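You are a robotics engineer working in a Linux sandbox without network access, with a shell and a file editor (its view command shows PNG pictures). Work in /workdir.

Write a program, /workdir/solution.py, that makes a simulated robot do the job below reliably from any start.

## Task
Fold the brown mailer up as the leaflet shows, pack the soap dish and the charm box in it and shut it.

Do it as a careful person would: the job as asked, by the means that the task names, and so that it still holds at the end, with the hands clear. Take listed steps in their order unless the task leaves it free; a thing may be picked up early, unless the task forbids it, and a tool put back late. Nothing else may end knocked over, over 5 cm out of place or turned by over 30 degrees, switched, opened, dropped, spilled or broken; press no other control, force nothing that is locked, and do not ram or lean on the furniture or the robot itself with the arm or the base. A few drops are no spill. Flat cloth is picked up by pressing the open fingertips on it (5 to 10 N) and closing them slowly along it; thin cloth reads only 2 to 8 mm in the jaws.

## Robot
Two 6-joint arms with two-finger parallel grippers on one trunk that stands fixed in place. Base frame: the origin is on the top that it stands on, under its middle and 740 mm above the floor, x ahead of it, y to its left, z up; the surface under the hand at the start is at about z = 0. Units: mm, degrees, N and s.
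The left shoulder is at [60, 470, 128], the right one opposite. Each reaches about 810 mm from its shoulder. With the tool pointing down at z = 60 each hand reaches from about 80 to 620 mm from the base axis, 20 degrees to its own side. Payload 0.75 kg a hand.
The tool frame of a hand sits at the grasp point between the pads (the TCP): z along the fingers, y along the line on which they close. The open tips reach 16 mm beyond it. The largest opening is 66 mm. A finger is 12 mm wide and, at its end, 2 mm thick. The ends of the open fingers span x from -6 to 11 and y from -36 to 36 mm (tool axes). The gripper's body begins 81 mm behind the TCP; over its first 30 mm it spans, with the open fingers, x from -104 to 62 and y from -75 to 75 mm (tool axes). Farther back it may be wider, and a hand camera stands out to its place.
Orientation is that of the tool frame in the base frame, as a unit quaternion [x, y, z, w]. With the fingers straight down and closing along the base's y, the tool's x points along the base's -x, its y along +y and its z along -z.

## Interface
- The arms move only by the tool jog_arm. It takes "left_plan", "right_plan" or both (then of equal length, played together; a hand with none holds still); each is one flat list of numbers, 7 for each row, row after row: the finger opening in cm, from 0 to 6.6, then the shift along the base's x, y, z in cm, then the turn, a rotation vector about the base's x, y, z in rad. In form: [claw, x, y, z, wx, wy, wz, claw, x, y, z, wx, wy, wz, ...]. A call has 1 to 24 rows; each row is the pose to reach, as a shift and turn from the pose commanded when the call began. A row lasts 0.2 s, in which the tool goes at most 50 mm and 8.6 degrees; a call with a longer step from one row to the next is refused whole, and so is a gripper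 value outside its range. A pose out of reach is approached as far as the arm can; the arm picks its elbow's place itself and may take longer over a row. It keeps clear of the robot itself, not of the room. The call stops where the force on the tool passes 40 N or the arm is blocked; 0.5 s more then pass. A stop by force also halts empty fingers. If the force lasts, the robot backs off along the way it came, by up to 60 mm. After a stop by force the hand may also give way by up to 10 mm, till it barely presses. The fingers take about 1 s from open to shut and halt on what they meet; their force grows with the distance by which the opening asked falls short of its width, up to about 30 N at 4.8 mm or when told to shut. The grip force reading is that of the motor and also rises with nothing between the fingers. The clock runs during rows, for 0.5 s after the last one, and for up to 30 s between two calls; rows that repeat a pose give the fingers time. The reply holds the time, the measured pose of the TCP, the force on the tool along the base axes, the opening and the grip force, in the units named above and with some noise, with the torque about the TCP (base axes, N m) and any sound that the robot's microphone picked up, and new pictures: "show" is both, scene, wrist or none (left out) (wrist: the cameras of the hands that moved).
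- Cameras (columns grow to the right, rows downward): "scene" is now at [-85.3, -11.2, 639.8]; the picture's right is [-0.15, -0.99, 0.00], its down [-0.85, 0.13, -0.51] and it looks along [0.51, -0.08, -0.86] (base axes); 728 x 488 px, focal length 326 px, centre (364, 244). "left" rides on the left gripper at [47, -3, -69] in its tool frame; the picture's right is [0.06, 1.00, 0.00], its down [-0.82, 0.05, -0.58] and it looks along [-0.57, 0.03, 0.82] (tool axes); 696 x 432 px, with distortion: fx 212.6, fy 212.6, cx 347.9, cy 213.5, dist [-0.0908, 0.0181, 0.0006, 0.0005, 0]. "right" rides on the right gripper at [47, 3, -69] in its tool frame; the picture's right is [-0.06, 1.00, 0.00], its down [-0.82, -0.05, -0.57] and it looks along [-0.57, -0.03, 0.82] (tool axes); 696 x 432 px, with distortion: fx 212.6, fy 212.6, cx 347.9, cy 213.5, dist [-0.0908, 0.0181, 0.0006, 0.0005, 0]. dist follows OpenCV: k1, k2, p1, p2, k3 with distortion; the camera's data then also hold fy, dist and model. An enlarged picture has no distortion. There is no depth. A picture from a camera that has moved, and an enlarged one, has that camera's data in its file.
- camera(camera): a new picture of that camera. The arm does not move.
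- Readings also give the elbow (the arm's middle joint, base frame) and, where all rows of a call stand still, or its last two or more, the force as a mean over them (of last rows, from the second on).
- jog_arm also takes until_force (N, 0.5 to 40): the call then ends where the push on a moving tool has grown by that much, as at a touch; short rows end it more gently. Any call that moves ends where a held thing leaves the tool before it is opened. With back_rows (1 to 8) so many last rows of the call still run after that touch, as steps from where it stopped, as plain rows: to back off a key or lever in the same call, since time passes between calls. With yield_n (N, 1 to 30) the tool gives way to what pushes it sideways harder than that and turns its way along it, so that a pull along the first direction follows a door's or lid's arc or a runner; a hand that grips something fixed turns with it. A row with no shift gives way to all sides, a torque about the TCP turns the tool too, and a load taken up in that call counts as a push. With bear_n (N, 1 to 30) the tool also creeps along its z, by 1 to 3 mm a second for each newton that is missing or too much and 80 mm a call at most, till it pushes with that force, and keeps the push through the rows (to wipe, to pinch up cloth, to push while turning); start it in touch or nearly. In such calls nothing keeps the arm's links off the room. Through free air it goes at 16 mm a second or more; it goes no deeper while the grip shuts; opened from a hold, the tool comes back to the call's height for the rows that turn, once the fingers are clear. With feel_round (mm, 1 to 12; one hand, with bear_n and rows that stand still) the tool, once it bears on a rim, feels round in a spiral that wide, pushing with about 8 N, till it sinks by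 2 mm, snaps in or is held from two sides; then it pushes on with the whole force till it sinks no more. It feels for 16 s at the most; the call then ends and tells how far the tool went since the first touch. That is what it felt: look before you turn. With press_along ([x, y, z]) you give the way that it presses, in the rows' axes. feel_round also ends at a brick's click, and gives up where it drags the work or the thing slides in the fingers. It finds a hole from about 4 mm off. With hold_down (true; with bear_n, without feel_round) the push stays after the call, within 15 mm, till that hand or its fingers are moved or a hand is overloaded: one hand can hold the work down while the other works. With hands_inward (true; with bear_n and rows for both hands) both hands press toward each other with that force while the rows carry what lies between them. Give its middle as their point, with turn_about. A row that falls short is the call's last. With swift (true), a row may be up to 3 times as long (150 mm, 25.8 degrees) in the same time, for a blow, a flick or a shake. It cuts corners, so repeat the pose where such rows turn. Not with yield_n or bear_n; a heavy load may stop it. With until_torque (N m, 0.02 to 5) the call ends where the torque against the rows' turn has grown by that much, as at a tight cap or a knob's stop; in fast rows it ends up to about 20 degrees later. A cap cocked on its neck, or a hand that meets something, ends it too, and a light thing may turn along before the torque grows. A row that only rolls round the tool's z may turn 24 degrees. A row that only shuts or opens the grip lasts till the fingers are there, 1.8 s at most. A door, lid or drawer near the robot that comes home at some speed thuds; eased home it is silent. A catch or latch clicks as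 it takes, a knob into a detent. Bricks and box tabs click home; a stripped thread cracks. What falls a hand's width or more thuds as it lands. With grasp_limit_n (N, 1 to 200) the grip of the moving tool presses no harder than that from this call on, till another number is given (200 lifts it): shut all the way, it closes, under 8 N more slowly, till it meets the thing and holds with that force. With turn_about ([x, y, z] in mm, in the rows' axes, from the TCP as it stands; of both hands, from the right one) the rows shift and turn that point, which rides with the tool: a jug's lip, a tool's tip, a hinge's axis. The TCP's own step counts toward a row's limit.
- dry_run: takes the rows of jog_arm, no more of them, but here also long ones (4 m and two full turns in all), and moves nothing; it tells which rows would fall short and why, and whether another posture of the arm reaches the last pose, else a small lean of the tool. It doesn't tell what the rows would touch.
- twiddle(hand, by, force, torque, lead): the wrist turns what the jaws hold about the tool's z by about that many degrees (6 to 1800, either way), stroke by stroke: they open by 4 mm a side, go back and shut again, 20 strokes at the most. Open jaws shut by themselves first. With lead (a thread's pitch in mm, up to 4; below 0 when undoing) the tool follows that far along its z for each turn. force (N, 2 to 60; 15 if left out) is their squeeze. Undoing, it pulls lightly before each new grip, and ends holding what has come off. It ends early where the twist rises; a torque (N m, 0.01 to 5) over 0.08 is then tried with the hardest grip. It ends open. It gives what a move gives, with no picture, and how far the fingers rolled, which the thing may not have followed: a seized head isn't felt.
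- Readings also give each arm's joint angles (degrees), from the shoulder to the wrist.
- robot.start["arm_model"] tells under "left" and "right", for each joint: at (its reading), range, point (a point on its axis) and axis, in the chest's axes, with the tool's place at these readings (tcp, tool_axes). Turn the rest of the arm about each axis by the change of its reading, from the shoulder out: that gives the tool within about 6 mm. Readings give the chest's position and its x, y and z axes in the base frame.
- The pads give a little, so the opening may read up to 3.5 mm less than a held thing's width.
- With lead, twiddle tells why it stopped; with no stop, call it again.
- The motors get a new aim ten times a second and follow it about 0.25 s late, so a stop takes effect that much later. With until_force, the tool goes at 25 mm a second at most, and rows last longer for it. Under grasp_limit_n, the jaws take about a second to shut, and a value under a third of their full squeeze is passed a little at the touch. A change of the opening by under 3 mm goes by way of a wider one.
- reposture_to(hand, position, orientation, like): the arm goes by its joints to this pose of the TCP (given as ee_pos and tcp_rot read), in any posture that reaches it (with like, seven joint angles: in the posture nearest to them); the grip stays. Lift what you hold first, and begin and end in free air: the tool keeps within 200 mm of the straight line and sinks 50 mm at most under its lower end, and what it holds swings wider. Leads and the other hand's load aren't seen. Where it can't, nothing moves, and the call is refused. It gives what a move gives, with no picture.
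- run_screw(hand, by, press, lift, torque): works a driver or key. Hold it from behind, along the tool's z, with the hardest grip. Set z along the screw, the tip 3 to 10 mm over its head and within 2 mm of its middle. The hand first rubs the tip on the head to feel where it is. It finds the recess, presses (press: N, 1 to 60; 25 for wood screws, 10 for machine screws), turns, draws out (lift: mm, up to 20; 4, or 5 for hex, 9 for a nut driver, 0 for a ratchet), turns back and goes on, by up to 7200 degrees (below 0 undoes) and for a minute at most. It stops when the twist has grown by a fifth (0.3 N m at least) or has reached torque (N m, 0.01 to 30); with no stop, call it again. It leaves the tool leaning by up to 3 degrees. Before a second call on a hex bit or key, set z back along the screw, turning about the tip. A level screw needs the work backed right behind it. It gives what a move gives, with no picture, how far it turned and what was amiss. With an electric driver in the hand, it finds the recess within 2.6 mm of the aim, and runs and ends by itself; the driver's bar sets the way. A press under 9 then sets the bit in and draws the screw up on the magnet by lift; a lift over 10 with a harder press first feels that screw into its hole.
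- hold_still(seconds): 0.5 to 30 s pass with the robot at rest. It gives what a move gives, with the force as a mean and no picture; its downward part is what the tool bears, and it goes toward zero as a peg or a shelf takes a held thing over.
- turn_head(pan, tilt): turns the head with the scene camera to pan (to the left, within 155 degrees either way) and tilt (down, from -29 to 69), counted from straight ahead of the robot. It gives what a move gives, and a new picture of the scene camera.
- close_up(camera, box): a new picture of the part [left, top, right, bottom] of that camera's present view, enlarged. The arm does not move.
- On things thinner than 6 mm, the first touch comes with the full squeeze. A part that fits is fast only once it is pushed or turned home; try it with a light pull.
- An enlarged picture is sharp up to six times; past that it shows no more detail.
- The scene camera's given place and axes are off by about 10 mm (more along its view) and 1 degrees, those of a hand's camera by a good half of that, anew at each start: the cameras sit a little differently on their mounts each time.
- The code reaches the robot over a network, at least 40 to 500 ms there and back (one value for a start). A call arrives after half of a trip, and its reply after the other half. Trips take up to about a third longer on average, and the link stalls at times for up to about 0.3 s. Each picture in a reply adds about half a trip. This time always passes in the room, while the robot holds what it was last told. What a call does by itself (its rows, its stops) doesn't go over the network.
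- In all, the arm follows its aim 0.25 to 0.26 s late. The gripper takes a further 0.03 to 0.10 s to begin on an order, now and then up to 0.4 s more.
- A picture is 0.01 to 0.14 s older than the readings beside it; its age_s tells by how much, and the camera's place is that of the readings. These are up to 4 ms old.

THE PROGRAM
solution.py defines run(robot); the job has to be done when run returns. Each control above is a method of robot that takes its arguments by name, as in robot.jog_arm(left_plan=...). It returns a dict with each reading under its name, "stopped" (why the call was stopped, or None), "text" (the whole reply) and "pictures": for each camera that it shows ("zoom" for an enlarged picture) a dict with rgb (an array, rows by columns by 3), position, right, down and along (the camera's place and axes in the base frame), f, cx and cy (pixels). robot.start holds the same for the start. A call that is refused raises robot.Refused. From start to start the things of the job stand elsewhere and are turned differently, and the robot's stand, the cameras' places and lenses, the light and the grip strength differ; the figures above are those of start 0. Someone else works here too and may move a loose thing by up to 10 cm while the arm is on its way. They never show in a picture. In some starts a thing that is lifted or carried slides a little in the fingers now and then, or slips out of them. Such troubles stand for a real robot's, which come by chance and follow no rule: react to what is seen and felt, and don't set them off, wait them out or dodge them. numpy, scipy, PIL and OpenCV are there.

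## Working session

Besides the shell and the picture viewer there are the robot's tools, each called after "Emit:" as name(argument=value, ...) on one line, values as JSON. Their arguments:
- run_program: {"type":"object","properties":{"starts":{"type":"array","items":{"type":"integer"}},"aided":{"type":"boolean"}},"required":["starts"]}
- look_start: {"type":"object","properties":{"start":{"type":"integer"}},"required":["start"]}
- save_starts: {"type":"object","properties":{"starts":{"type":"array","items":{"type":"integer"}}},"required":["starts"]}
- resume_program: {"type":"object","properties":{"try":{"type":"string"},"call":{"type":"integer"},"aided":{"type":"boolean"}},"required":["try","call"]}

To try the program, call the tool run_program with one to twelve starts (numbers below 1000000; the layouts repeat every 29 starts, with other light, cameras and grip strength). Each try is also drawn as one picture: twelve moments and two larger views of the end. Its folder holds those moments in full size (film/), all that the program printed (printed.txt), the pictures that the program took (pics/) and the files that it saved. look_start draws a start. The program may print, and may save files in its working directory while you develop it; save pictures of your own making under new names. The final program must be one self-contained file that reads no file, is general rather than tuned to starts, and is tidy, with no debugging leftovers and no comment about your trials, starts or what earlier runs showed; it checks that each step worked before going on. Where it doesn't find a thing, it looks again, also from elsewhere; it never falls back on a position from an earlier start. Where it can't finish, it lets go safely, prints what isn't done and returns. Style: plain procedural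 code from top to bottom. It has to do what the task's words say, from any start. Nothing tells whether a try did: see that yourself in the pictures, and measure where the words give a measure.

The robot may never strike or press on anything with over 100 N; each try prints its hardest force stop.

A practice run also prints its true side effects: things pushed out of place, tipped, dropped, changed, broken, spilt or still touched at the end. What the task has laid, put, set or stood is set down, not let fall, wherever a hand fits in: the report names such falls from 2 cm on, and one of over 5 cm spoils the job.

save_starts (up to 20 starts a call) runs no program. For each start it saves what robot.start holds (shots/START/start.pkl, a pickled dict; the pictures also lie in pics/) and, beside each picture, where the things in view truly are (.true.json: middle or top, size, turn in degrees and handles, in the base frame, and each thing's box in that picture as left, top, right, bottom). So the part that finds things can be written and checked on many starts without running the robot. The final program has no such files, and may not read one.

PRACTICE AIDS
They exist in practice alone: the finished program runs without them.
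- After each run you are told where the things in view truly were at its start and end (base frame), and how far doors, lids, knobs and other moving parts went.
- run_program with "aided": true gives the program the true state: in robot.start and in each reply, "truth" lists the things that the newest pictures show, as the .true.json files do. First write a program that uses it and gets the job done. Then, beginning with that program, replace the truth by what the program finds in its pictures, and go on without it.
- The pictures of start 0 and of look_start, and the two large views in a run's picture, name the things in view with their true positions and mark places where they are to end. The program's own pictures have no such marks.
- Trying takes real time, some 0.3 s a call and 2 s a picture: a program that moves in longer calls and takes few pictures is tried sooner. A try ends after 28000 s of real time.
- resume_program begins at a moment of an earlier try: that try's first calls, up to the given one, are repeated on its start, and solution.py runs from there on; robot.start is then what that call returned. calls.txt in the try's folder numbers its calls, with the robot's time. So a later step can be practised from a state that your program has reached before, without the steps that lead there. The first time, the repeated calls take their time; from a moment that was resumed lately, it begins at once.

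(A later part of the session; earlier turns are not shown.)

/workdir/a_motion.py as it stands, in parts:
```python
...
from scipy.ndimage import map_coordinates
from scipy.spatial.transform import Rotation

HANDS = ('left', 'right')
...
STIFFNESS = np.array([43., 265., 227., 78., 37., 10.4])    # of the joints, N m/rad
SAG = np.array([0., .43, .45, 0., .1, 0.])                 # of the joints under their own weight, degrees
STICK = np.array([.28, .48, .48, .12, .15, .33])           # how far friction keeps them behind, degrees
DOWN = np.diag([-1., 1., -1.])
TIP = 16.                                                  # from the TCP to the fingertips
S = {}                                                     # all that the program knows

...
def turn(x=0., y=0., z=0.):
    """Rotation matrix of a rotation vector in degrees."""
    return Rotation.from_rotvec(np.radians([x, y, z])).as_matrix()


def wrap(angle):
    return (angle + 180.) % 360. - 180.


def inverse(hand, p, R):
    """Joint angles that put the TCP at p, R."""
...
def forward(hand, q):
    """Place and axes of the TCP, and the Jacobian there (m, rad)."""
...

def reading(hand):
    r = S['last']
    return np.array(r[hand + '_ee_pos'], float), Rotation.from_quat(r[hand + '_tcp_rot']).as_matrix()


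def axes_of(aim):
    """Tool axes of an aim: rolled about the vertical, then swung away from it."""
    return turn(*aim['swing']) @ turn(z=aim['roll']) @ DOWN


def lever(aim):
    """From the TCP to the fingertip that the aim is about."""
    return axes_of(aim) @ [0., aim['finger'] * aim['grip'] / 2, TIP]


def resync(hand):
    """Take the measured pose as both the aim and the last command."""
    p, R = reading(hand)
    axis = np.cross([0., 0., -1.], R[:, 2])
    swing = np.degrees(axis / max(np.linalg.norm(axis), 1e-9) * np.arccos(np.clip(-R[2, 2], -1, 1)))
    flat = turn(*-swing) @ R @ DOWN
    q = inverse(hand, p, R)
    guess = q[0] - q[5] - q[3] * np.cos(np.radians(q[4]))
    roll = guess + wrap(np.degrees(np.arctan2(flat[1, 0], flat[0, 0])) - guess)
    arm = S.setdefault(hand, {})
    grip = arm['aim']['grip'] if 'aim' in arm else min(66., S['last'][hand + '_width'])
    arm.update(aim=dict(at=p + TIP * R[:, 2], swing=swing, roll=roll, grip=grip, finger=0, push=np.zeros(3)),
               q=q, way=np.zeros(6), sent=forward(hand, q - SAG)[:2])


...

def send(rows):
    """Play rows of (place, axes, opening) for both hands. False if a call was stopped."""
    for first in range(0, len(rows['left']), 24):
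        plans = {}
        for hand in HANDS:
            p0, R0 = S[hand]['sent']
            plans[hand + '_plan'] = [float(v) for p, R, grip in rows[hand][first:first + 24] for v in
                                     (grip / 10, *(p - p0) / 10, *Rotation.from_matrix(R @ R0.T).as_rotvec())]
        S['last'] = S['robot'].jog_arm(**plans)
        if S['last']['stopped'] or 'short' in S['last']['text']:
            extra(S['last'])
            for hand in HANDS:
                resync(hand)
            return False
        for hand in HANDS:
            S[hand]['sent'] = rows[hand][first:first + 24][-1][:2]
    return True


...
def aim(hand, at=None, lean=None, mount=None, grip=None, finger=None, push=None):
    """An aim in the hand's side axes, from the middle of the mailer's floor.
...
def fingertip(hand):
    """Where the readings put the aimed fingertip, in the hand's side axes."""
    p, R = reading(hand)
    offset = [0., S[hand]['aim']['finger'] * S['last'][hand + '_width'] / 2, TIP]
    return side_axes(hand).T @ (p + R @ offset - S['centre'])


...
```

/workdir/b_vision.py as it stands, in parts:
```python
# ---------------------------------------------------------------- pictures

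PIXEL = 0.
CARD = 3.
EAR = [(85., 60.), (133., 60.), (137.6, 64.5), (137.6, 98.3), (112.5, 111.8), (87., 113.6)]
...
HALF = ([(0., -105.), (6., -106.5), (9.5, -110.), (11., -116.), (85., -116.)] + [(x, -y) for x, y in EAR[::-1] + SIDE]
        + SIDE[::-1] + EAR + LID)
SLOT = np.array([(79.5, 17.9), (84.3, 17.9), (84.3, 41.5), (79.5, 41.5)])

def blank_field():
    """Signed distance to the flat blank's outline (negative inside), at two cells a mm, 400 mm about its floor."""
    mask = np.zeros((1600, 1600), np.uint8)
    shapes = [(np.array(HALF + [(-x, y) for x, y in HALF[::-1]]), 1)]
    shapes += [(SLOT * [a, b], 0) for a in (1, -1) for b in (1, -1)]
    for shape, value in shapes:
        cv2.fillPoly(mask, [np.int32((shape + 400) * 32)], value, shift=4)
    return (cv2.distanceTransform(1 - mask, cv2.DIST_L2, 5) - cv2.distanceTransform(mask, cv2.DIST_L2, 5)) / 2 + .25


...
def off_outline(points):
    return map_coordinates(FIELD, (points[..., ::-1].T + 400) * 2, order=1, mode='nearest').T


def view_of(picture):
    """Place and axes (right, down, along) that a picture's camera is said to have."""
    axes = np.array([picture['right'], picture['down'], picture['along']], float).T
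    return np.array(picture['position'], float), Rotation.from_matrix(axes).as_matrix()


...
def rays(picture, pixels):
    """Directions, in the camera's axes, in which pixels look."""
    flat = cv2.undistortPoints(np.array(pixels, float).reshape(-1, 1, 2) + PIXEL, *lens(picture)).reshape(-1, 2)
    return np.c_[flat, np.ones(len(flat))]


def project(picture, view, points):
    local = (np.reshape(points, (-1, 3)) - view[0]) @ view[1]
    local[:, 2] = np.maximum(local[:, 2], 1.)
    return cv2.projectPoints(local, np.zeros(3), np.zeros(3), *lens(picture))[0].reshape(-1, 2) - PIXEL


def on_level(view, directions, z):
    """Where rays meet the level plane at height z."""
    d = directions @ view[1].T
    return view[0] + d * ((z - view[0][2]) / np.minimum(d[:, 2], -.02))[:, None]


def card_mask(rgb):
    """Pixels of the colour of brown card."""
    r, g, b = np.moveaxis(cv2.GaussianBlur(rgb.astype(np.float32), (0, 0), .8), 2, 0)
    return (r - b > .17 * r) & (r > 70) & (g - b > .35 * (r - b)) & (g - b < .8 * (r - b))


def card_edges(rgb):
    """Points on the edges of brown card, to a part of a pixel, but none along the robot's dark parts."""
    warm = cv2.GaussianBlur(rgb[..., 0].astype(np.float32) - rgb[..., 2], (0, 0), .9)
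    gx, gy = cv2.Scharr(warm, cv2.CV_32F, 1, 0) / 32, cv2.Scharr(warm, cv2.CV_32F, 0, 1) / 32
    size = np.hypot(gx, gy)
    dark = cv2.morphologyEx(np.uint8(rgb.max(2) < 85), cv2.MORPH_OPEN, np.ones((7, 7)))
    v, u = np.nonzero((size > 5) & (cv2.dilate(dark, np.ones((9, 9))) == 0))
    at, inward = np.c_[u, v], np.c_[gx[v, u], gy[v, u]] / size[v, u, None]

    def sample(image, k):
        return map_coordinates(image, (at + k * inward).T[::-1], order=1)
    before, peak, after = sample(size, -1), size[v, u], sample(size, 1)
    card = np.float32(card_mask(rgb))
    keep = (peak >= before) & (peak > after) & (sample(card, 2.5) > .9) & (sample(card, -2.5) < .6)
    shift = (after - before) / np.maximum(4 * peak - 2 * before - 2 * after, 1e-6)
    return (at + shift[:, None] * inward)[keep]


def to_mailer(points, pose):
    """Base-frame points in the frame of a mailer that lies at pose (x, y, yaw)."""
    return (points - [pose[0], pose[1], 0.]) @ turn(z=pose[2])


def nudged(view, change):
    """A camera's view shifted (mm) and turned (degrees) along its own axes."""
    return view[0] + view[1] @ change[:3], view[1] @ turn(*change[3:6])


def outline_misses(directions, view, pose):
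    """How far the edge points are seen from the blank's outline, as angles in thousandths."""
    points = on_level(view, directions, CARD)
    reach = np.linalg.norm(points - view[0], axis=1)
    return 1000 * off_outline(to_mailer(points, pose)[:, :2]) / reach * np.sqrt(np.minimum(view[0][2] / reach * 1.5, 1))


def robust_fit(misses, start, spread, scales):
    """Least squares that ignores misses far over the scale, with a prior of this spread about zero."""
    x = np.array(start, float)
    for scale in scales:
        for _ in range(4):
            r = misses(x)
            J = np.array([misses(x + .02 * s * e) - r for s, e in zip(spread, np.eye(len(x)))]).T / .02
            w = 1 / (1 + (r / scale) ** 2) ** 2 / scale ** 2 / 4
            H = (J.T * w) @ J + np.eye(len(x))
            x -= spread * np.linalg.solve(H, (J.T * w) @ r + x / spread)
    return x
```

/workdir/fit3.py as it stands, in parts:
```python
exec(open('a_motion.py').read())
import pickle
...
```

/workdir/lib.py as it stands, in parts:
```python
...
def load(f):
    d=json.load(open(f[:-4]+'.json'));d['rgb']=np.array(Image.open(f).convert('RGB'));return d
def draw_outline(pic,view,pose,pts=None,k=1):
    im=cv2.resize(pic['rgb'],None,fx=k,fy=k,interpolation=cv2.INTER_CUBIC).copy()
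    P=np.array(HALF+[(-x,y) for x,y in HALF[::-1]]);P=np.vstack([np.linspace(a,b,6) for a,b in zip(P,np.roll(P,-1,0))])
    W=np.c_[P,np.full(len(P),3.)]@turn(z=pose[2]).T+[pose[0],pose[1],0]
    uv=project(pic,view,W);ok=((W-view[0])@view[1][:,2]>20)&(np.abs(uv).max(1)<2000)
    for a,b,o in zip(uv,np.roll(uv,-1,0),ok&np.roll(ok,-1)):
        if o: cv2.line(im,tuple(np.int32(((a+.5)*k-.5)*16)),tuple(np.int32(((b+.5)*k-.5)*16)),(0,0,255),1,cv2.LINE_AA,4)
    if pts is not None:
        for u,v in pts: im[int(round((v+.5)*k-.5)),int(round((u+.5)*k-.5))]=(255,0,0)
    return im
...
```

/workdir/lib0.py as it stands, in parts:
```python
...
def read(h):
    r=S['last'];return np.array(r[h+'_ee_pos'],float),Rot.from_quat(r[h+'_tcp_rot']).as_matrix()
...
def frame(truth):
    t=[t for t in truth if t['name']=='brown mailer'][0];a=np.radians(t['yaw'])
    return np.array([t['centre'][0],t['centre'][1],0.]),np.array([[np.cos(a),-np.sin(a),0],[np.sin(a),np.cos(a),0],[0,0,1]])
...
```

View /workdir/v/a.png

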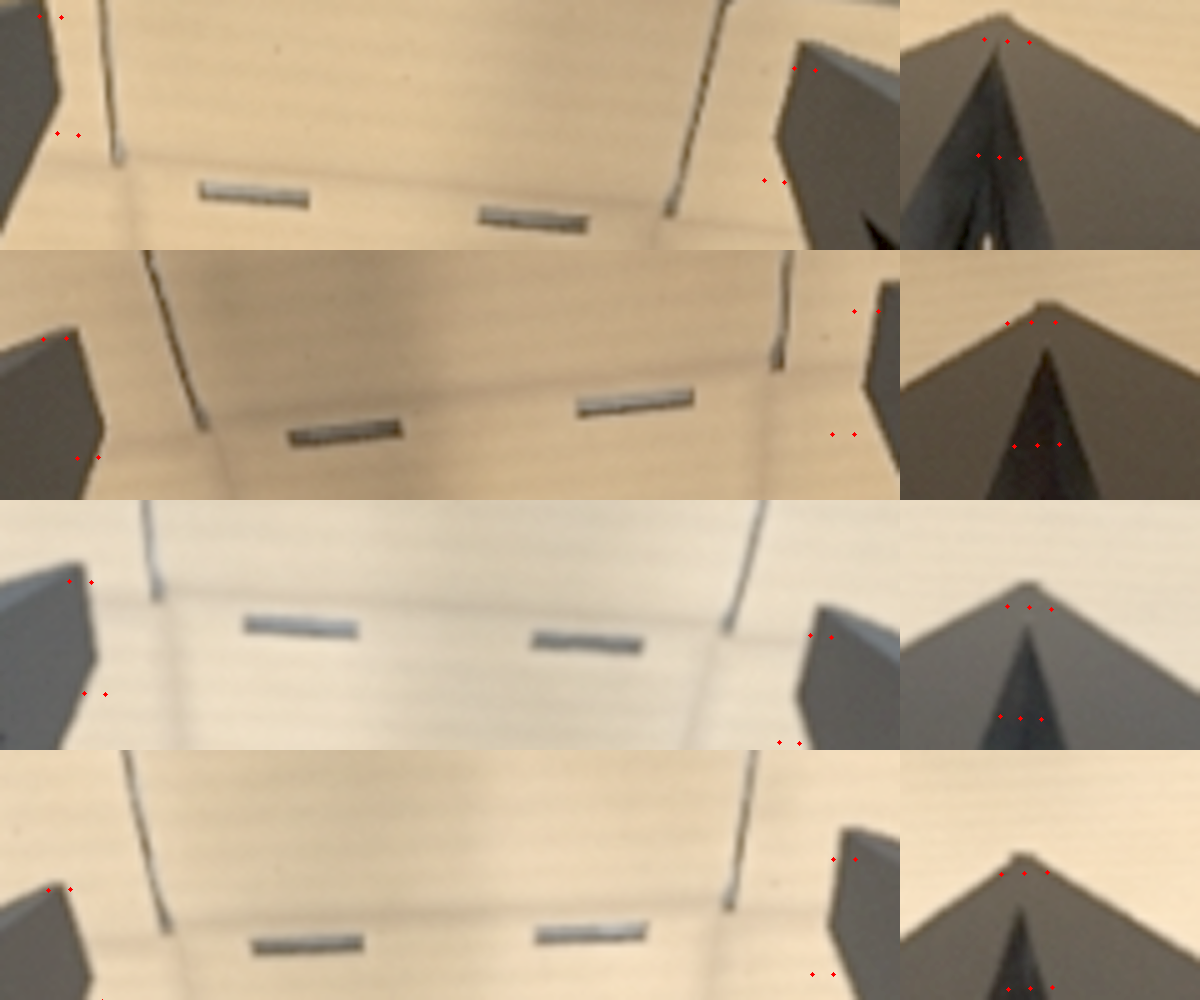

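```bash
cd /workdir; python3 - <<'EOF'
s=open('a_motion.py').read()
s=s.replace("TIP = 16.                                                  # from the TCP to the fingertips\n",
"TIP = np.array([2.5, 0., 16.])                             # from the TCP to the middle of the fingertips\n"
"SPREAD = np.array([0., .52, 0.])                           # from there to a fingertip, for each mm of opening\n")
a=s.index("def reading(hand):");b=s.index("def axes_of")
s=s[:a]+'''def joints(hand):
    """Joint angles as the motors read them."""
    r = S['last']
    return inverse(hand, np.array(r[hand + '_ee_pos']), Rotation.from_quat(r[hand + '_tcp_rot']).as_matrix())


def true_pose(hand, q, errors):
    """Where the tool truly is. errors: of the six joints, of the shoulder's place, and of the camera's seat."""
    p, R, _ = forward(hand, q + errors[:6])
    return p + errors[6:9], R


def reading(hand):
    return true_pose(hand, joints(hand), S[hand]['errors'])


'''+s[b:]
s=s.replace("return axes_of(aim) @ [0., aim['finger'] * aim['grip'] / 2, TIP]","return axes_of(aim) @ (TIP + SPREAD * aim['finger'] * aim['grip'])")
a=s.index("def resync(hand):");b=s.index("def send(rows)")
s=s[:a]+'''def adopt(hand):
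    """Take the measured pose as the aim."""
    (p, R), q, arm = reading(hand), joints(hand), S[hand]
    axis = np.cross([0., 0., -1.], R[:, 2])
    swing = np.degrees(axis / max(np.linalg.norm(axis), 1e-9) * np.arccos(np.clip(-R[2, 2], -1, 1)))
    flat = turn(*-swing) @ R @ DOWN
    guess = q[0] - q[5] - q[3] * np.cos(np.radians(q[4]))
    roll = guess + wrap(np.degrees(np.arctan2(flat[1, 0], flat[0, 0])) - guess)
    grip = arm['aim']['grip'] if 'aim' in arm else min(66., S['last'][hand + '_width'])
    arm.update(aim=dict(at=p + R @ TIP, swing=swing, roll=roll, grip=grip, finger=0, push=np.zeros(3)), q=q)


def resync(hand):
    """After a stop, the robot holds the measured pose."""
    adopt(hand)
    S[hand].update(way=np.zeros(6), sent=forward(hand, joints(hand) - SAG)[:2])


def joints_for(hand, aim):
    errors = S[hand]['errors']
    return inverse(hand, aim['at'] - lever(aim) - errors[6:9], axes_of(aim)) - errors[:6]


def command(hand, aim):
    """The pose to command so that the soft, sticky joints come to the aim and push as asked."""
    arm, q = S[hand], joints_for(hand, aim)
    arm['way'] = np.clip(arm['way'] + wrap(q - arm['q']) / .15, -1, 1)
    arm['q'] = q
    torque = forward(hand, q)[2].T @ np.r_[aim['push'], np.cross(lever(aim) / 1000., aim['push'])]
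    return forward(hand, q - SAG + STICK * arm['way'] + np.degrees(torque / STIFFNESS))[:2]


'''+s[b:]
s=s.replace("offset = [0., S[hand]['aim']['finger'] * S['last'][hand + '_width'] / 2, TIP]","offset = TIP + SPREAD * S[hand]['aim']['finger'] * S['last'][hand + '_width']")
open('a_motion.py','w').write(s)
s=open('b_vision.py').read()
s=s.replace("PIXEL = 0.\n","").replace(" + PIXEL","").replace(" - PIXEL","")
open('b_vision.py','w').write(s)
EOF
cat > c_find.py <<'EOF'
# ---------------------------------------------------------------- finding the blank, and the arms' errors

def picture_of(camera):
    return S['robot'].camera(camera=camera)['pictures'][camera]


def from_above(picture, view, image, z, middle, cells, cell):
    """An image of the picture's size, laid on the level z: rows run along y and columns along x."""
    x, y = np.meshgrid(*[m + (np.arange(cells) - cells // 2) * cell for m in middle])
    points = np.c_[x.ravel(), y.ravel(), np.full(x.size, z)]
    pixels = np.float32(project(picture, view, points))
    local = (points - view[0]) @ view[1]
    pixels[np.hypot(local[:, 0], local[:, 1]) > 2 * local[:, 2]] = -9
    return cv2.remap(image, pixels.reshape(cells, cells, 2), None, cv2.INTER_LINEAR)


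def rough_pose(picture, view, middle, reach, yaws):
    """The pose, within reach of middle, at which the blank best covers the brown of a picture."""
    half, cell = 75, 4.
    cells = 2 * (half + int(reach / cell)) + 1
    brown = np.float32(card_mask(picture['rgb']))
    seen = from_above(picture, view, brown - (picture['rgb'].min(2) > 90) * (1 - brown), CARD, middle, cells, cell)
    grid = np.dstack(np.meshgrid(*[(np.arange(2 * half + 1) - half) * cell] * 2))
    best = (-np.inf,)
    for yaw in yaws:
        off = off_outline(grid @ turn(z=yaw)[:2, :2])
        match = cv2.matchTemplate(seen, np.float32((off < 0) * 2. - (off < 30)), cv2.TM_CCORR)
        row, column = np.unravel_index(match.argmax(), match.shape)
        best = max(best, (match.max(), *(middle + (np.array([column, row]) - len(match) // 2) * cell), yaw))
    return np.array(best[1:])


def edge_rays(picture, view, pose, within):
    """Rays to those edges of card that lie near the blank's outline."""
    directions = rays(picture, card_edges(picture['rgb']))
    near = abs(off_outline(to_mailer(on_level(view, directions, CARD), pose)[:, :2])) < within
    return directions[near][::max(1, near.sum() // 300)]


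def blank_in(picture):
    """The flat blank's pose and the scene camera's error, or None."""
    view = view_of(picture)
    rough = rough_pose(picture, view, np.array([170., 0.]), 260, range(-180, 180, 3))
    directions = edge_rays(picture, view, rough, 20)
    if len(directions) < 150:
        return None

    def misses(x):
        return outline_misses(directions, nudged(view, x), rough + x[6:])
    x = robust_fit(misses, np.zeros(9), np.array([8, 8, 14, 1, 1, 1, 30, 30, 10.]), (20, 10, 5, 3, 2))
    return (rough + x[6:], x[:6]) if np.mean(abs(misses(x)) < 4) > .6 else None


def seat_of(hand):
    """Where the hand's camera is said to sit, in the tool's frame."""
    start = S['robot'].start
    p, R = np.array(start[hand + '_ee_pos']), Rotation.from_quat(start[hand + '_tcp_rot']).as_matrix()
    place, axes = view_of(start['pictures'][hand])
    return R.T @ (place - p), R.T @ axes


def joints_in(hand, picture):
    """Joint angles at which a hand's picture was taken."""
    (place, axes), seat = view_of(picture), S[hand]['seat']
    return inverse(hand, place - axes @ seat[1].T @ seat[0], axes @ seat[1].T)


def hand_view(hand, q, errors):
    (p, R), seat = true_pose(hand, q, errors), nudged(S[hand]['seat'], errors[9:])
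    return p + R @ seat[0], R @ seat[1]


def look(camera):
    """A new picture, and where its camera truly is."""
    picture = picture_of(camera)
    if camera == 'scene':
        return picture, nudged(view_of(picture), S['scene error'])
    return picture, hand_view(camera, joints_in(camera, picture), S[camera]['errors'])


def tip_marks(pictures):
    """For both open fingers, the column of the tip's innermost corner and the row of its topmost one."""
    bright = cv2.resize(np.max([p['rgb'].max(2) for p in pictures], 0)[140:230], None, fx=4, fy=4)
    dark = cv2.morphologyEx(np.uint8(bright < .58 * np.median(bright[:, 1240:1540])), cv2.MORPH_OPEN, np.ones((3, 3)))
    marks = []
    for first, inner in ((920, np.max), (1400, np.min)):
        rows, columns = np.nonzero(dark[:, first:first + 460])
        marks += [(inner(columns) + first - 1.5) / 4, (rows.min() - 1.5) / 4 + 140] if len(rows) else [np.nan] * 2
    return np.array(marks)


def arm_errors(hand, pictures, pose):
    """Fit an arm's errors to its camera's pictures of the flat blank and of its own fingertips."""
    spread = np.array([2., 2, 2, 2, 2, 3, 12, 12, 2, 4, 4, 4, .7, .7, .7])
    corners = np.array([TIP + [x, y, 0.] for y in (-34.5, 34.5) for x in (-4.9, 4.9)])
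    marks, views, errors = tip_marks(pictures), [], np.zeros(15)

    def misses(x):
        tips = project(pictures[0], nudged(S[hand]['seat'], x[9:]), corners)[range(4), [0, 1, 0, 1]] - marks
        return np.concatenate([outline_misses(d, hand_view(hand, q, x), pose) for q, d in views]
                              + [np.repeat(np.nan_to_num(tips) * 2, 10)])
    for picture in pictures:
        q = joints_in(hand, picture)
        views.append((q, edge_rays(picture, hand_view(hand, q, errors), pose, 15 if views else 60)))
        errors = robust_fit(misses, errors, spread, (20, 8) if views[1:] else (120, 60, 30, 15, 8))
    errors = robust_fit(misses, errors, spread, (5, 3))
    return errors, np.mean(abs(misses(errors)) < 6)
EOF
cat > t5.py <<'EOF'
from lib import *
import time
for n in range(29):
    s=pickle.load(open(f'shots/{n}/start.pkl','rb'));T=[t for t in json.load(open(f'shots/{n}/pics/000_scene.true.json'))['things'] if t['name']=='brown mailer'][0]
    t=time.time();r=blank_in(s['pictures']['scene'])
    print(n,T['centre'][:2],T['yaw'],None if r is None else (r[0]-[*T['centre'][:2],T['yaw']]).round(0),'%.1fs'%(time.time()-t),np.round(s['left_ee_pos']),np.round(s['right_ee_pos']),s['head pan, tilt'])
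EOF
python3 t5.py
cat > t6.py <<'EOF'
from lib import *
import time,types
for run in('027_start16','027_start28'):
    data,c,yaw,start=pickle.load(open(f'runs/{run}/data.pkl','rb'));S['robot']=types.SimpleNamespace(start=start)
    pose=blank_in(start['pictures']['scene'])[0]
    for h in HANDS:
        S[h]=dict(seat=seat_of(h));P=[d[1]['pictures'][h] for d in data if d[0]==h];E=[]
        for sel in([0,1,2,3,4,5,6,8,9,10,11,12],[0,2,4,9,11,6],[0,3,4,9,11]):
            t=time.time();e,g=arm_errors(h,[P[i] for i in sel],pose);print(h,e,round(g,2),round(time.time()-t,1))
            E.append([(lambda p,R:p+R@TIP)(*true_pose(h,joints_in(h,p),e)) for p in P])
        E=np.array(E);print('  maxdiff',abs(E[1:]-E[0]).max(1), 'tips',project(P[0],nudged(S[h]['seat'],e[9:]),np.array([TIP + [x, y, 0.] for y in (-34.5, 34.5) for x in (-4.9, 4.9)]))[range(4),[0,1,0,1]]-tip_marks(P[:6]))
EOF
python3 t6.py
```

```text
0 [99.0, -143.0] -97.0 [3. 4. 0.] 0.3s [395. 471. 202.] [ 317. -351.  302.] [-8.5, 59.0]
1 [202.0, 26.0] 93.0 [ 9.  7. -1.] 0.3s [346. 360. 243.] [350. -24. 202.] [25.2, 66.5]
2 [176.0, -4.0] 75.0 [19.  7.  1.] 0.3s [380. 172. 203.] [ 380. -171.  204.] [1.3, 68.8]
3 [214.0, -6.0] 54.0 [18.  9.  1.] 0.4s [329. 128. 229.] [ 322. -143.  234.] [6.0, 67.0]
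4 [204.0, -6.0] 113.0 [27.  2.  0.] 0.3s [332. 119. 256.] [ 335. -105.  203.] [11.9, 57.4]
5 [179.0, -11.0] 112.0 [ 3. -9.  1.] 0.4s [342.  86. 202.] [ 263. -117.  204.] [2.9, 63.7]
6 [167.0, 60.0] -51.0 [20. -9.  0.] 0.3s [349. 229. 204.] [348. -45. 202.] [-7.9, 62.1]
7 [118.0, -41.0] 92.0 [12. 15.  1.] 0.3s [350.  30. 201.] [ 319. -271.  294.] [-19.9, 68.8]
8 [158.0, 50.0] 62.0 [20.  6.  1.] 0.4s [332. 254. 229.] [342. -82. 203.] [3.8, 68.8]
9 [181.0, -19.0] 80.0 [10. 17.  0.] 0.4s [314. 164. 267.] [ 332. -118.  244.] [2.9, 61.6]
10 [189.0, -24.0] 78.0 [ 9. 20.  2.] 0.3s [343.  78. 203.] [ 281. -215.  305.] [-9.0, 67.5]
11 [165.0, -61.0] 62.0 [-1. -3.  1.] 0.4s [347.  56. 202.] [ 370. -362.  296.] [2.1, 65.0]
12 [191.0, -39.0] 57.0 [11.  2.  2.] 0.6s [342.  84. 203.] [ 390. -222.  204.] [2.0, 68.8]
13 [211.0, 19.0] 114.0 [-1. 13.  1.] 0.5s [322. 147. 273.] [ 334. -108.  203.] [2.3, 63.6]
14 [188.0, -48.0] 53.0 [20.  1.  2.] 0.5s [349.  44. 202.] [ 356. -217.  205.] [-5.9, 62.4]
15 [171.0, 98.0] 108.0 [ 0. 15.  2.] 0.6s [312. 280. 322.] [ 394. -470.  202.] [10.8, 56.1]
16 [215.0, -18.0] 88.0 None 0.3s [337. 105. 203.] [ 309. -171.  280.] [-7.6, 64.0]
17 [195.0, 46.0] 111.0 [7. 4. 1.] 0.3s [325. 264. 275.] [340. -86. 202.] [1.9, 63.9]
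18 [202.0, 54.0] 74.0 [17. 18.  1.] 0.3s [319. 272. 301.] [351. -25. 202.] [-2.1, 65.9]
19 [227.0, -28.0] 72.0 [15.  5.  1.] 0.3s [338.  99. 203.] [ 339. -245.  266.] [8.9, 68.8]
20 [222.0, 25.0] 105.0 [10. -6.  1.] 0.4s [368. 197. 204.] [ 333. -115.  231.] [-1.3, 69.1]
21 [184.0, -60.0] 93.0 [-14.   3.   1.] 0.3s [352.  27. 202.] [ 304. -288.  319.] [0.0, 67.7]
22 [238.0, -16.0] 79.0 [23. 12. -0.] 0.3s [327. 135. 239.] [ 269. -102.  204.] [-2.4, 64.6]
23 [154.0, -5.0] 57.0 [6. 9. 1.] 0.3s [285. 210. 318.] [ 331. -118.  203.] [10.1, 67.0]
24 [176.0, -54.0] 60.0 [ 5. 10.  1.] 0.3s [352.  22. 200.] [ 324. -265.  285.] [-13.4, 57.8]
25 [168.0, 59.0] 103.0 [-2. 24.  2.] 0.4s [434. 314. 204.] [340. -88. 203.] [5.7, 64.1]
26 [196.0, 3.0] 111.0 [11.  8.  0.] 0.4s [322. 148. 275.] [ 321. -147.  260.] [-3.3, 60.8]
27 [210.0, -53.0] 116.0 [-6.  2.  0.] 0.4s [348.  56. 202.] [ 340. -243.  271.] [10.5, 64.0]
28 [178.0, -16.0] 91.0 [-3. -3. -0.] 0.3s [316. 159. 246.] [ 372. -188.  204.] [-10.8, 56.6]Traceback (most recent call last):
  File "/workdir/t6.py", line 5, in <module>
    pose=blank_in(start['pictures']['scene'])[0]
         ~~~~~~~~~~~~~~~~~~~~~~~~~~~~~~~~~~~~^^^
TypeError: 'NoneType' object is not subscriptable
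```

```bash
cd /workdir; cat > t7.py <<'EOF'
from lib import *
ims=[]
for n in (16,4):
    s=pickle.load(open(f'shots/{n}/start.pkl','rb'));p=s['pictures']['scene'];v=view_of(p)
    r=rough_pose(p,v,np.array([170.,0]),260,range(-180,180,3));print(r)
    ims+=[draw_outline(p,v,r,card_edges(p['rgb'])),np.uint8(card_mask(p['rgb']))[...,None].repeat(3,2)*255]
grid(ims,2)
for n in range(29):
    s=pickle.load(open(f'shots/{n}/start.pkl','rb'));p=s['pictures']['scene'];v=view_of(p)
    T=[t for t in json.load(open(f'shots/{n}/pics/000_scene.true.json'))['things'] if t['name']=='brown mailer'][0]
    o=[]
    for P in([0,-20,0],[0,-170,0],[200,-110,0]):
        u=np.int32(project(p,v,turn(z=T['yaw'])@P+T['centre'])[0]);o.append(np.int32(np.median(p['rgb'][u[1]-4:u[1]+5,u[0]-4:u[0]+5].reshape(-1,3),0)))
    print(n,*o,end=' | ' if n%2==0 else '\n')
EOF
python3 t7.py
```

```text
[198. -76.   0.]
[222. -12. 114.]
0 [180 150 108] [158 158 153] [152 154 151] | 1 [192 161 117] [55 52 47] [161 164 156]
2 [182 147 102] [154 150 139] [164 161 151] | 3 [157 135 101] [120 124 123] [54 54 51]
4 [169 138  98] [142 138 131] [145 142 136] | 5 [178 152 110] [143 146 139] [146 149 144]
6 [199 155 106] [86 79 80] [175 164 149] | 7 [218 181 137] [194 195 190] [192 194 190]
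8 [164 141 102] [141 145 140] [139 145 141] | 9 [206 176 135] [160 163 162] [171 176 176]
10 [137 119  90] [85 88 86] [113 120 121] | 11 [210 175 130] [180 177 169] [60 54 48]
12 [192 156 110] [171 166 157] [75 74 72] | 13 [180 153 115] [64 62 59] [153 157 156]
14 [212 177 128] [181 179 168] [62 57 49] | 15 [173 142 101] [155 153 144] [148 147 140]
16 [168 131  87] [48 41 34] [127 119 105] | 17 [178 145 107] [155 151 148] [149 147 145]
18 [178 144  97] [55 52 45] [61 60 54] | 19 [180 152 112] [72 67 59] [63 61 57]
20 [204 168 122] [62 57 51] [171 170 162] | 21 [178 150 115] [78 73 68] [154 156 158]
22 [170 138  97] [59 53 46] [127 125 117] | 23 [168 141 101] [151 151 143] [148 149 142]
24 [167 139  99] [147 146 139] [57 53 48] | 25 [159 135  97] [141 144 138] [133 136 132]
26 [156 131 101] [137 140 143] [143 145 150] | 27 [180 141  99] [57 52 47] [154 145 135]
28 [226 194 152] [81 77 71] [192 197 198] | 
```

View /workdir/v/a.png

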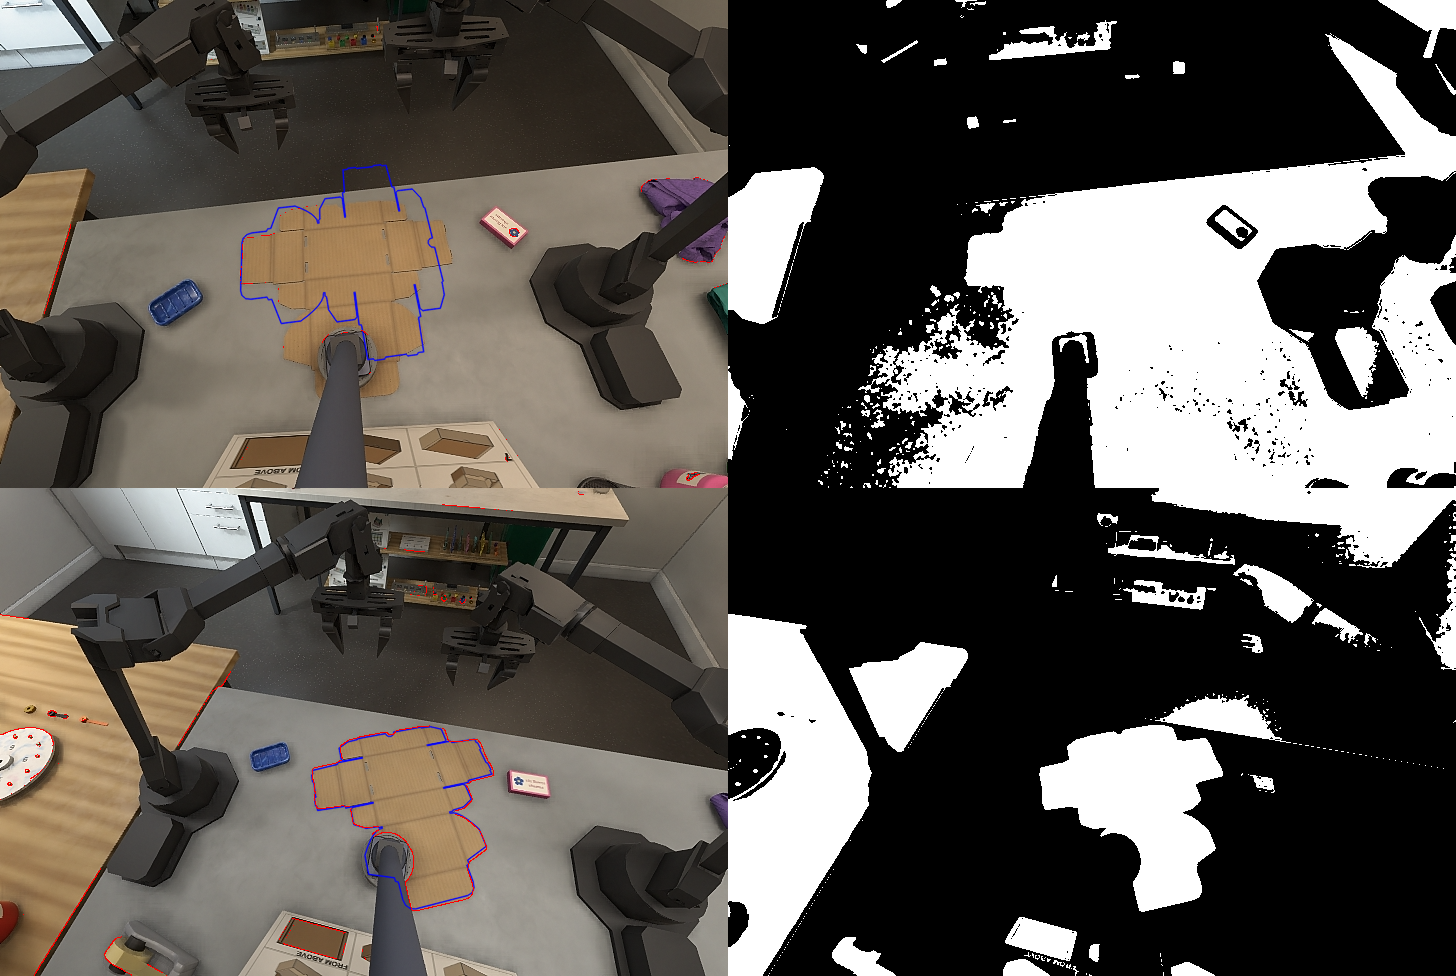

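```bash
cd /workdir; python3 - <<'EOF'
s=open('b_vision.py').read()
s=s.replace('''def card_mask(rgb):''','''def grey_gains(rgb):
    """Gains that turn the table, the coolest of the large light areas, into a middle grey."""
    light = cv2.blur(rgb, (5, 5)).reshape(-1, 3).astype(float)
    light = light[light.min(1) > .65 * np.percentile(light.min(1), 90)]
    order = np.argsort(light[:, 0] / light[:, 2])
    return np.float32(165 / np.median(light[order[len(order) // 10:len(order) * 2 // 5]], 0))


def card_mask(rgb):''')
s=s.replace("return (r - b > .17 * r) & (r > 70) & (g - b > .35 * (r - b)) & (g - b < .8 * (r - b))","return (r - b > .19 * r) & (r > 70) & (g - b > .35 * (r - b)) & (g - b < .85 * (r - b))")
s=s.replace("rgb.max(2) < 85","rgb.max(2) < 80")
open('b_vision.py','w').write(s)
s=open('c_find.py').read()
s=s.replace('''    return S['robot'].camera(camera=camera)['pictures'][camera]
''','''    """A new picture, with the camera's colour cast taken out."""
    picture = S['robot'].camera(camera=camera)['pictures'][camera]
    gains = S.setdefault(camera + ' gains', grey_gains(picture['rgb']))
    return {**picture, 'rgb': picture['rgb'] * gains}
''')
s=s.replace("[2., 2, 2, 2, 2, 3, 12, 12, 2,","[2., 2, 2, 2, 2, 3, 20, 20, 2,")
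open('c_find.py','w').write(s)
EOF
cat >> lib.py <<'EOF'
def wb(p,g=None): return {**p,'rgb':p['rgb']*(grey_gains(p['rgb']) if g is None else g)}
EOF
sed -i "s/im=cv2.resize(pic\['rgb'\],/im=cv2.resize(np.uint8(np.clip(pic['rgb'],0,255)),/" lib.py
sed -i "s/blank_in(s\['pictures'\]\['scene'\])/blank_in(wb(s['pictures']['scene']))/; s/,np.round(s\['left_ee_pos'\]).*/,end=' | ')/" t5.py
sed -i "s/blank_in(start\['pictures'\]\['scene'\])/blank_in(wb(start['pictures']['scene']))/; s/;E=\[\]/;E=[];g=grey_gains(P[0]['rgb']);print(g);P=[wb(p,g) for p in P]/" t6.py
python3 t5.py; echo; python3 t6.py
```

```text
0 [99.0, -143.0] -97.0 [ 3.  4. -0.] 0.4s | 1 [202.0, 26.0] 93.0 [ 9.  6. -1.] 0.5s | 2 [176.0, -4.0] 75.0 [17.  8.  1.] 0.5s | 3 [214.0, -6.0] 54.0 [18. 11.  2.] 0.4s | 4 [204.0, -6.0] 113.0 [27.  2.  0.] 0.4s | 5 [179.0, -11.0] 112.0 [ 3. -9.  1.] 0.4s | 6 [167.0, 60.0] -51.0 [ 22. -10.   0.] 0.4s | 7 [118.0, -41.0] 92.0 [13. 14.  1.] 0.5s | 8 [158.0, 50.0] 62.0 [19.  6.  1.] 0.4s | 9 [181.0, -19.0] 80.0 [ 9. 15.  0.] 0.4s | 10 [189.0, -24.0] 78.0 [ 9. 18.  2.] 0.4s | 11 [165.0, -61.0] 62.0 [-2. -2.  1.] 0.4s | 12 [191.0, -39.0] 57.0 [11.  2.  1.] 0.5s | 13 [211.0, 19.0] 114.0 [ 0. 14.  1.] 0.4s | 14 [188.0, -48.0] 53.0 [18.  1.  2.] 0.4s | 15 [171.0, 98.0] 108.0 [ 2. 15.  2.] 0.4s | 16 [215.0, -18.0] 88.0 [-3. 13.  1.] 0.4s | 17 [195.0, 46.0] 111.0 [6. 4. 1.] 0.6s | 18 [202.0, 54.0] 74.0 [14. 20.  1.] 0.5s | 19 [227.0, -28.0] 72.0 [17.  6.  1.] 0.5s | 20 [222.0, 25.0] 105.0 [ 9. -6.  1.] 0.6s | 21 [184.0, -60.0] 93.0 [-14.   5.   1.] 0.4s | 22 [238.0, -16.0] 79.0 [22. 12. -0.] 0.4s | 23 [154.0, -5.0] 57.0 [7. 7. 1.] 0.4s | 24 [176.0, -54.0] 60.0 [ 4. 13.  1.] 0.4s | 25 [168.0, 59.0] 103.0 [ 0. 23.  2.] 0.4s | 26 [196.0, 3.0] 111.0 [11.  7.  0.] 0.4s | 27 [210.0, -53.0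] 116.0 [-6.  6.  0.] 0.4s | 28 [178.0, -16.0] 91.0 [-1. -2.  0.] 0.5s | 
[0.96 1.   1.11]
left [ 0.13  0.17  0.58  0.57  1.19 -1.39  2.91 12.17  3.    1.34  2.71  0.85 -0.13  1.29 -1.71] 0.8 1.7
left [ 0.25 -0.12  0.86  0.63  1.12 -1.96  2.18 10.6   2.73  2.09  2.72  0.98 -0.07  0.87 -1.25] 0.83 0.6
left [ 0.46 -0.22  0.85  0.72  1.27 -1.94  0.36  9.1   0.43  2.99  3.9  -1.46 -0.01  0.7  -1.18] 0.88 0.5
  maxdiff [[0.62 0.23 0.48]
 [1.43 1.28 1.92]] tips [ 0.5  -0.59  1.98  2.2 ]
[1.04 1.1  1.22]
right [ 2.54 -1.68  1.89  1.19 -1.32  5.21 20.    9.4   1.58  3.38 -1.44  6.87  0.32  0.06 -0.86] 0.46 1.8
right [ 1.78 -1.81  1.87  1.05 -1.25  4.06 12.48 14.54  0.26  1.36 -1.64  4.23  0.24 -0.39 -0.62] 0.65 0.6
right [ 1.32 -1.41  1.59  0.76 -1.11  3.84  9.02 12.97 -1.63 -1.41 -0.39  2.81 -0.03  0.36 -0.21] 0.64 0.5
  maxdiff [[3.81 4.81 0.67]
 [4.   4.14 4.18]] tips [-3.52 -0.31 -2.75  1.12]
[0.97 0.91 0.86]
left [ -0.85   0.46  -0.09   1.89  -2.81  -0.68 -10.7   -1.23   3.76  -0.69  -2.09  -0.46   0.52   1.19  -2.1 ] 0.8 1.7
left [-1.04 -0.07  0.56  1.95 -2.86 -1.68 -6.93 -4.98  0.83 -1.38  0.47 -2.24  0.6   0.78 -1.5 ] 0.72 0.6
left [ -0.74   0.45  -0.21   1.88  -2.61  -1.59 -10.98  -1.86   1.39   0.52  -0.75  -2.1    0.55   0.56  -1.35] 0.84 0.5
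  maxdiff [[3.26 1.81 3.62]
 [0.73 1.07 1.89]] tips [-2.41 -1.91  1.44  1.81]
[0.75 0.74 0.75]
right [ 2.97 -1.93  2.    1.46 -0.36  0.93 27.77 -2.17  1.07  4.93 -4.3   2.63  0.19  0.73  0.06] 0.44 1.8
right [ 2.18 -1.9   1.41  1.1   0.2   0.11 18.88  0.18 -0.3   4.22 -4.92  1.28  0.09  0.3  -0.12] 0.57 0.6
right [ 1.78 -1.28  1.13  0.66  0.27 -0.06 14.25  1.62 -1.66  0.13 -6.38 -1.73 -0.59  1.08 -0.04] 0.55 0.5
  maxdiff [[4.35 4.9  2.  ]
 [6.45 7.65 3.8 ]] tips [-0.41  0.65 -1.3   4.14]
```

```bash
cd /workdir; python3 - <<'EOF'
s=open('b_vision.py').read()
a=s.index("def blank_field");b=s.index("def view_of")
s=s[:a]+'''def outline_lines():
    """Points along the flat blank's edges, and the outward normal at each."""
    shapes = [np.array(HALF + [(-x, y) for x, y in HALF[-2:0:-1]])]
    shapes += [(SLOT * [a, b])[::-a * b] for a in (1, -1) for b in (1, -1)]
    points, normals = [], []
    for shape in shapes:
        for a, b in zip(shape, np.roll(shape, -1, 0)):
            count = int(np.linalg.norm(b - a) * 2) + 1
            points += list(np.linspace(a, b, 2 * count + 1)[1::2])
            normals += [np.array([b[1] - a[1], a[0] - b[0]]) / np.linalg.norm(b - a)] * count
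    return cKDTree(points), np.array(normals)


OUTLINE, NORMALS = outline_lines()
NEAREST = OUTLINE.query(np.mgrid[-400:400, -400:400].transpose(1, 2, 0))[1]


def off_outline(points):
    """Signed distance of points in the mailer's frame from the flat blank's outline; negative inside."""
    cell = np.clip(np.rint(points).astype(int) + 400, 0, 799)
    k = NEAREST[cell[..., 0], cell[..., 1]]
    gap = points - OUTLINE.data[k]
    across, whole = np.sum(gap * NORMALS[k], -1), np.linalg.norm(gap, axis=-1)
    return np.where(whole > abs(across) + 1.5, np.sign(across) * whole, across)


'''+s[b:]
s=s.replace("misses(x + .02 * s * e) - r for s, e in zip(spread, np.eye(len(x)))]).T / .02","misses(x + 1e-7 * s * e) - r for s, e in zip(spread, np.eye(len(x)))]).T / 1e-7")
s=s.replace("CARD = 3.","CARD = 3.")
open('b_vision.py','w').write(s)
s=open('c_find.py').read()
s=s.replace("np.repeat(np.nan_to_num(tips) * 2, 10)","np.repeat(np.nan_to_num(tips), 50)")
open('c_find.py','w').write(s)
EOF
sed -i 's/^from scipy.spatial.transform import Rotation/from scipy.spatial import cKDTree\nfrom scipy.spatial.transform import Rotation/' a_motion.py
python3 -c "
from lib import *
print(off_outline(np.array([[0,0.],[82,30],[-82,30],[82,-30],[-82,-30],[78,30],[0,-120],[300,300]])))"
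python3 t6.py
```

```text
[-81.54   2.3    2.3    2.3    2.3   -1.5   11.64 199.45]
[0.96 1.   1.11]
left [-0.08 -0.04  0.29  0.57  1.55 -2.86  3.76  9.04 -1.25  3.47  3.5  -0.72 -0.05  0.28 -0.33] 0.95 2.0
left [-0.09 -0.01  0.3   0.55  1.53 -2.74  3.93  8.99 -0.89  3.28  3.22 -0.73 -0.12  0.33 -0.38] 0.95 0.7
left [ 0.04 -0.37  0.7   0.71  1.44 -2.78  3.34  6.68 -2.06  3.7   3.79 -1.56 -0.1   0.18 -0.4 ] 0.97 0.6
  maxdiff [[0.11 0.17 0.14]
 [0.54 0.44 1.21]] tips [0.83 0.66 2.28 1.06]
[1.04 1.1  1.22]
right [-0.48 -0.23  0.07  0.86 -0.67  2.28 -7.34  8.25 -0.28 -0.44 -1.3   5.31  0.01 -0.33  0.18] 0.94 2.0
right [-0.47 -0.36  0.19  0.81 -0.68  2.36 -7.02  9.11 -1.02 -0.5  -0.94  4.77 -0.01 -0.29  0.19] 0.97 0.7
right [-0.41 -0.2  -0.06  0.87 -0.59  2.39 -6.98  7.69 -0.95 -0.49 -0.85  5.23  0.05 -0.3   0.15] 0.96 0.6
  maxdiff [[0.41 0.38 0.78]
 [0.31 0.3  0.32]] tips [-4.81  0.83 -0.24  0.7 ]
[0.97 0.91 0.86]
left [-1.12  0.35 -0.44  1.85 -2.29 -2.58 -6.81 -7.74 -0.98  1.5  -1.68 -2.82  0.38 -0.07 -0.36] 0.98 2.1
left [-1.1   0.21 -0.33  1.84 -2.29 -2.57 -6.66 -8.41 -1.55  1.32 -1.55 -3.28  0.36 -0.07 -0.34] 0.98 0.8
left [ -0.94   0.03  -0.04   1.92  -2.42  -2.6   -7.6  -10.24  -2.21   1.78  -0.82  -4.21   0.43  -0.22  -0.24] 0.98 0.6
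  maxdiff [[0.34 0.3  0.34]
 [0.64 0.78 1.55]] tips [-0.64  0.29  0.51  0.56]
[0.75 0.74 0.75]
right [-0.62 -0.12 -0.58  0.83  0.86 -2.02 -3.97 -9.02 -0.86  0.01 -5.67  1.98 -0.32  0.55  0.8 ] 0.93 2.4
right [-0.5  -0.28 -0.44  0.8   0.83 -1.9  -3.14 -8.27 -1.66 -0.13 -5.25  1.41 -0.3   0.56  0.82] 0.94 1.0
right [-0.47 -0.11 -0.72  0.8   0.98 -2.   -3.29 -9.59 -1.83  0.07 -5.35  1.75 -0.31  0.49  0.9 ] 0.93 0.8
  maxdiff [[0.3  0.65 0.78]
 [0.35 0.5  0.41]] tips [-0.43 -0.02  3.73  0.35]
```

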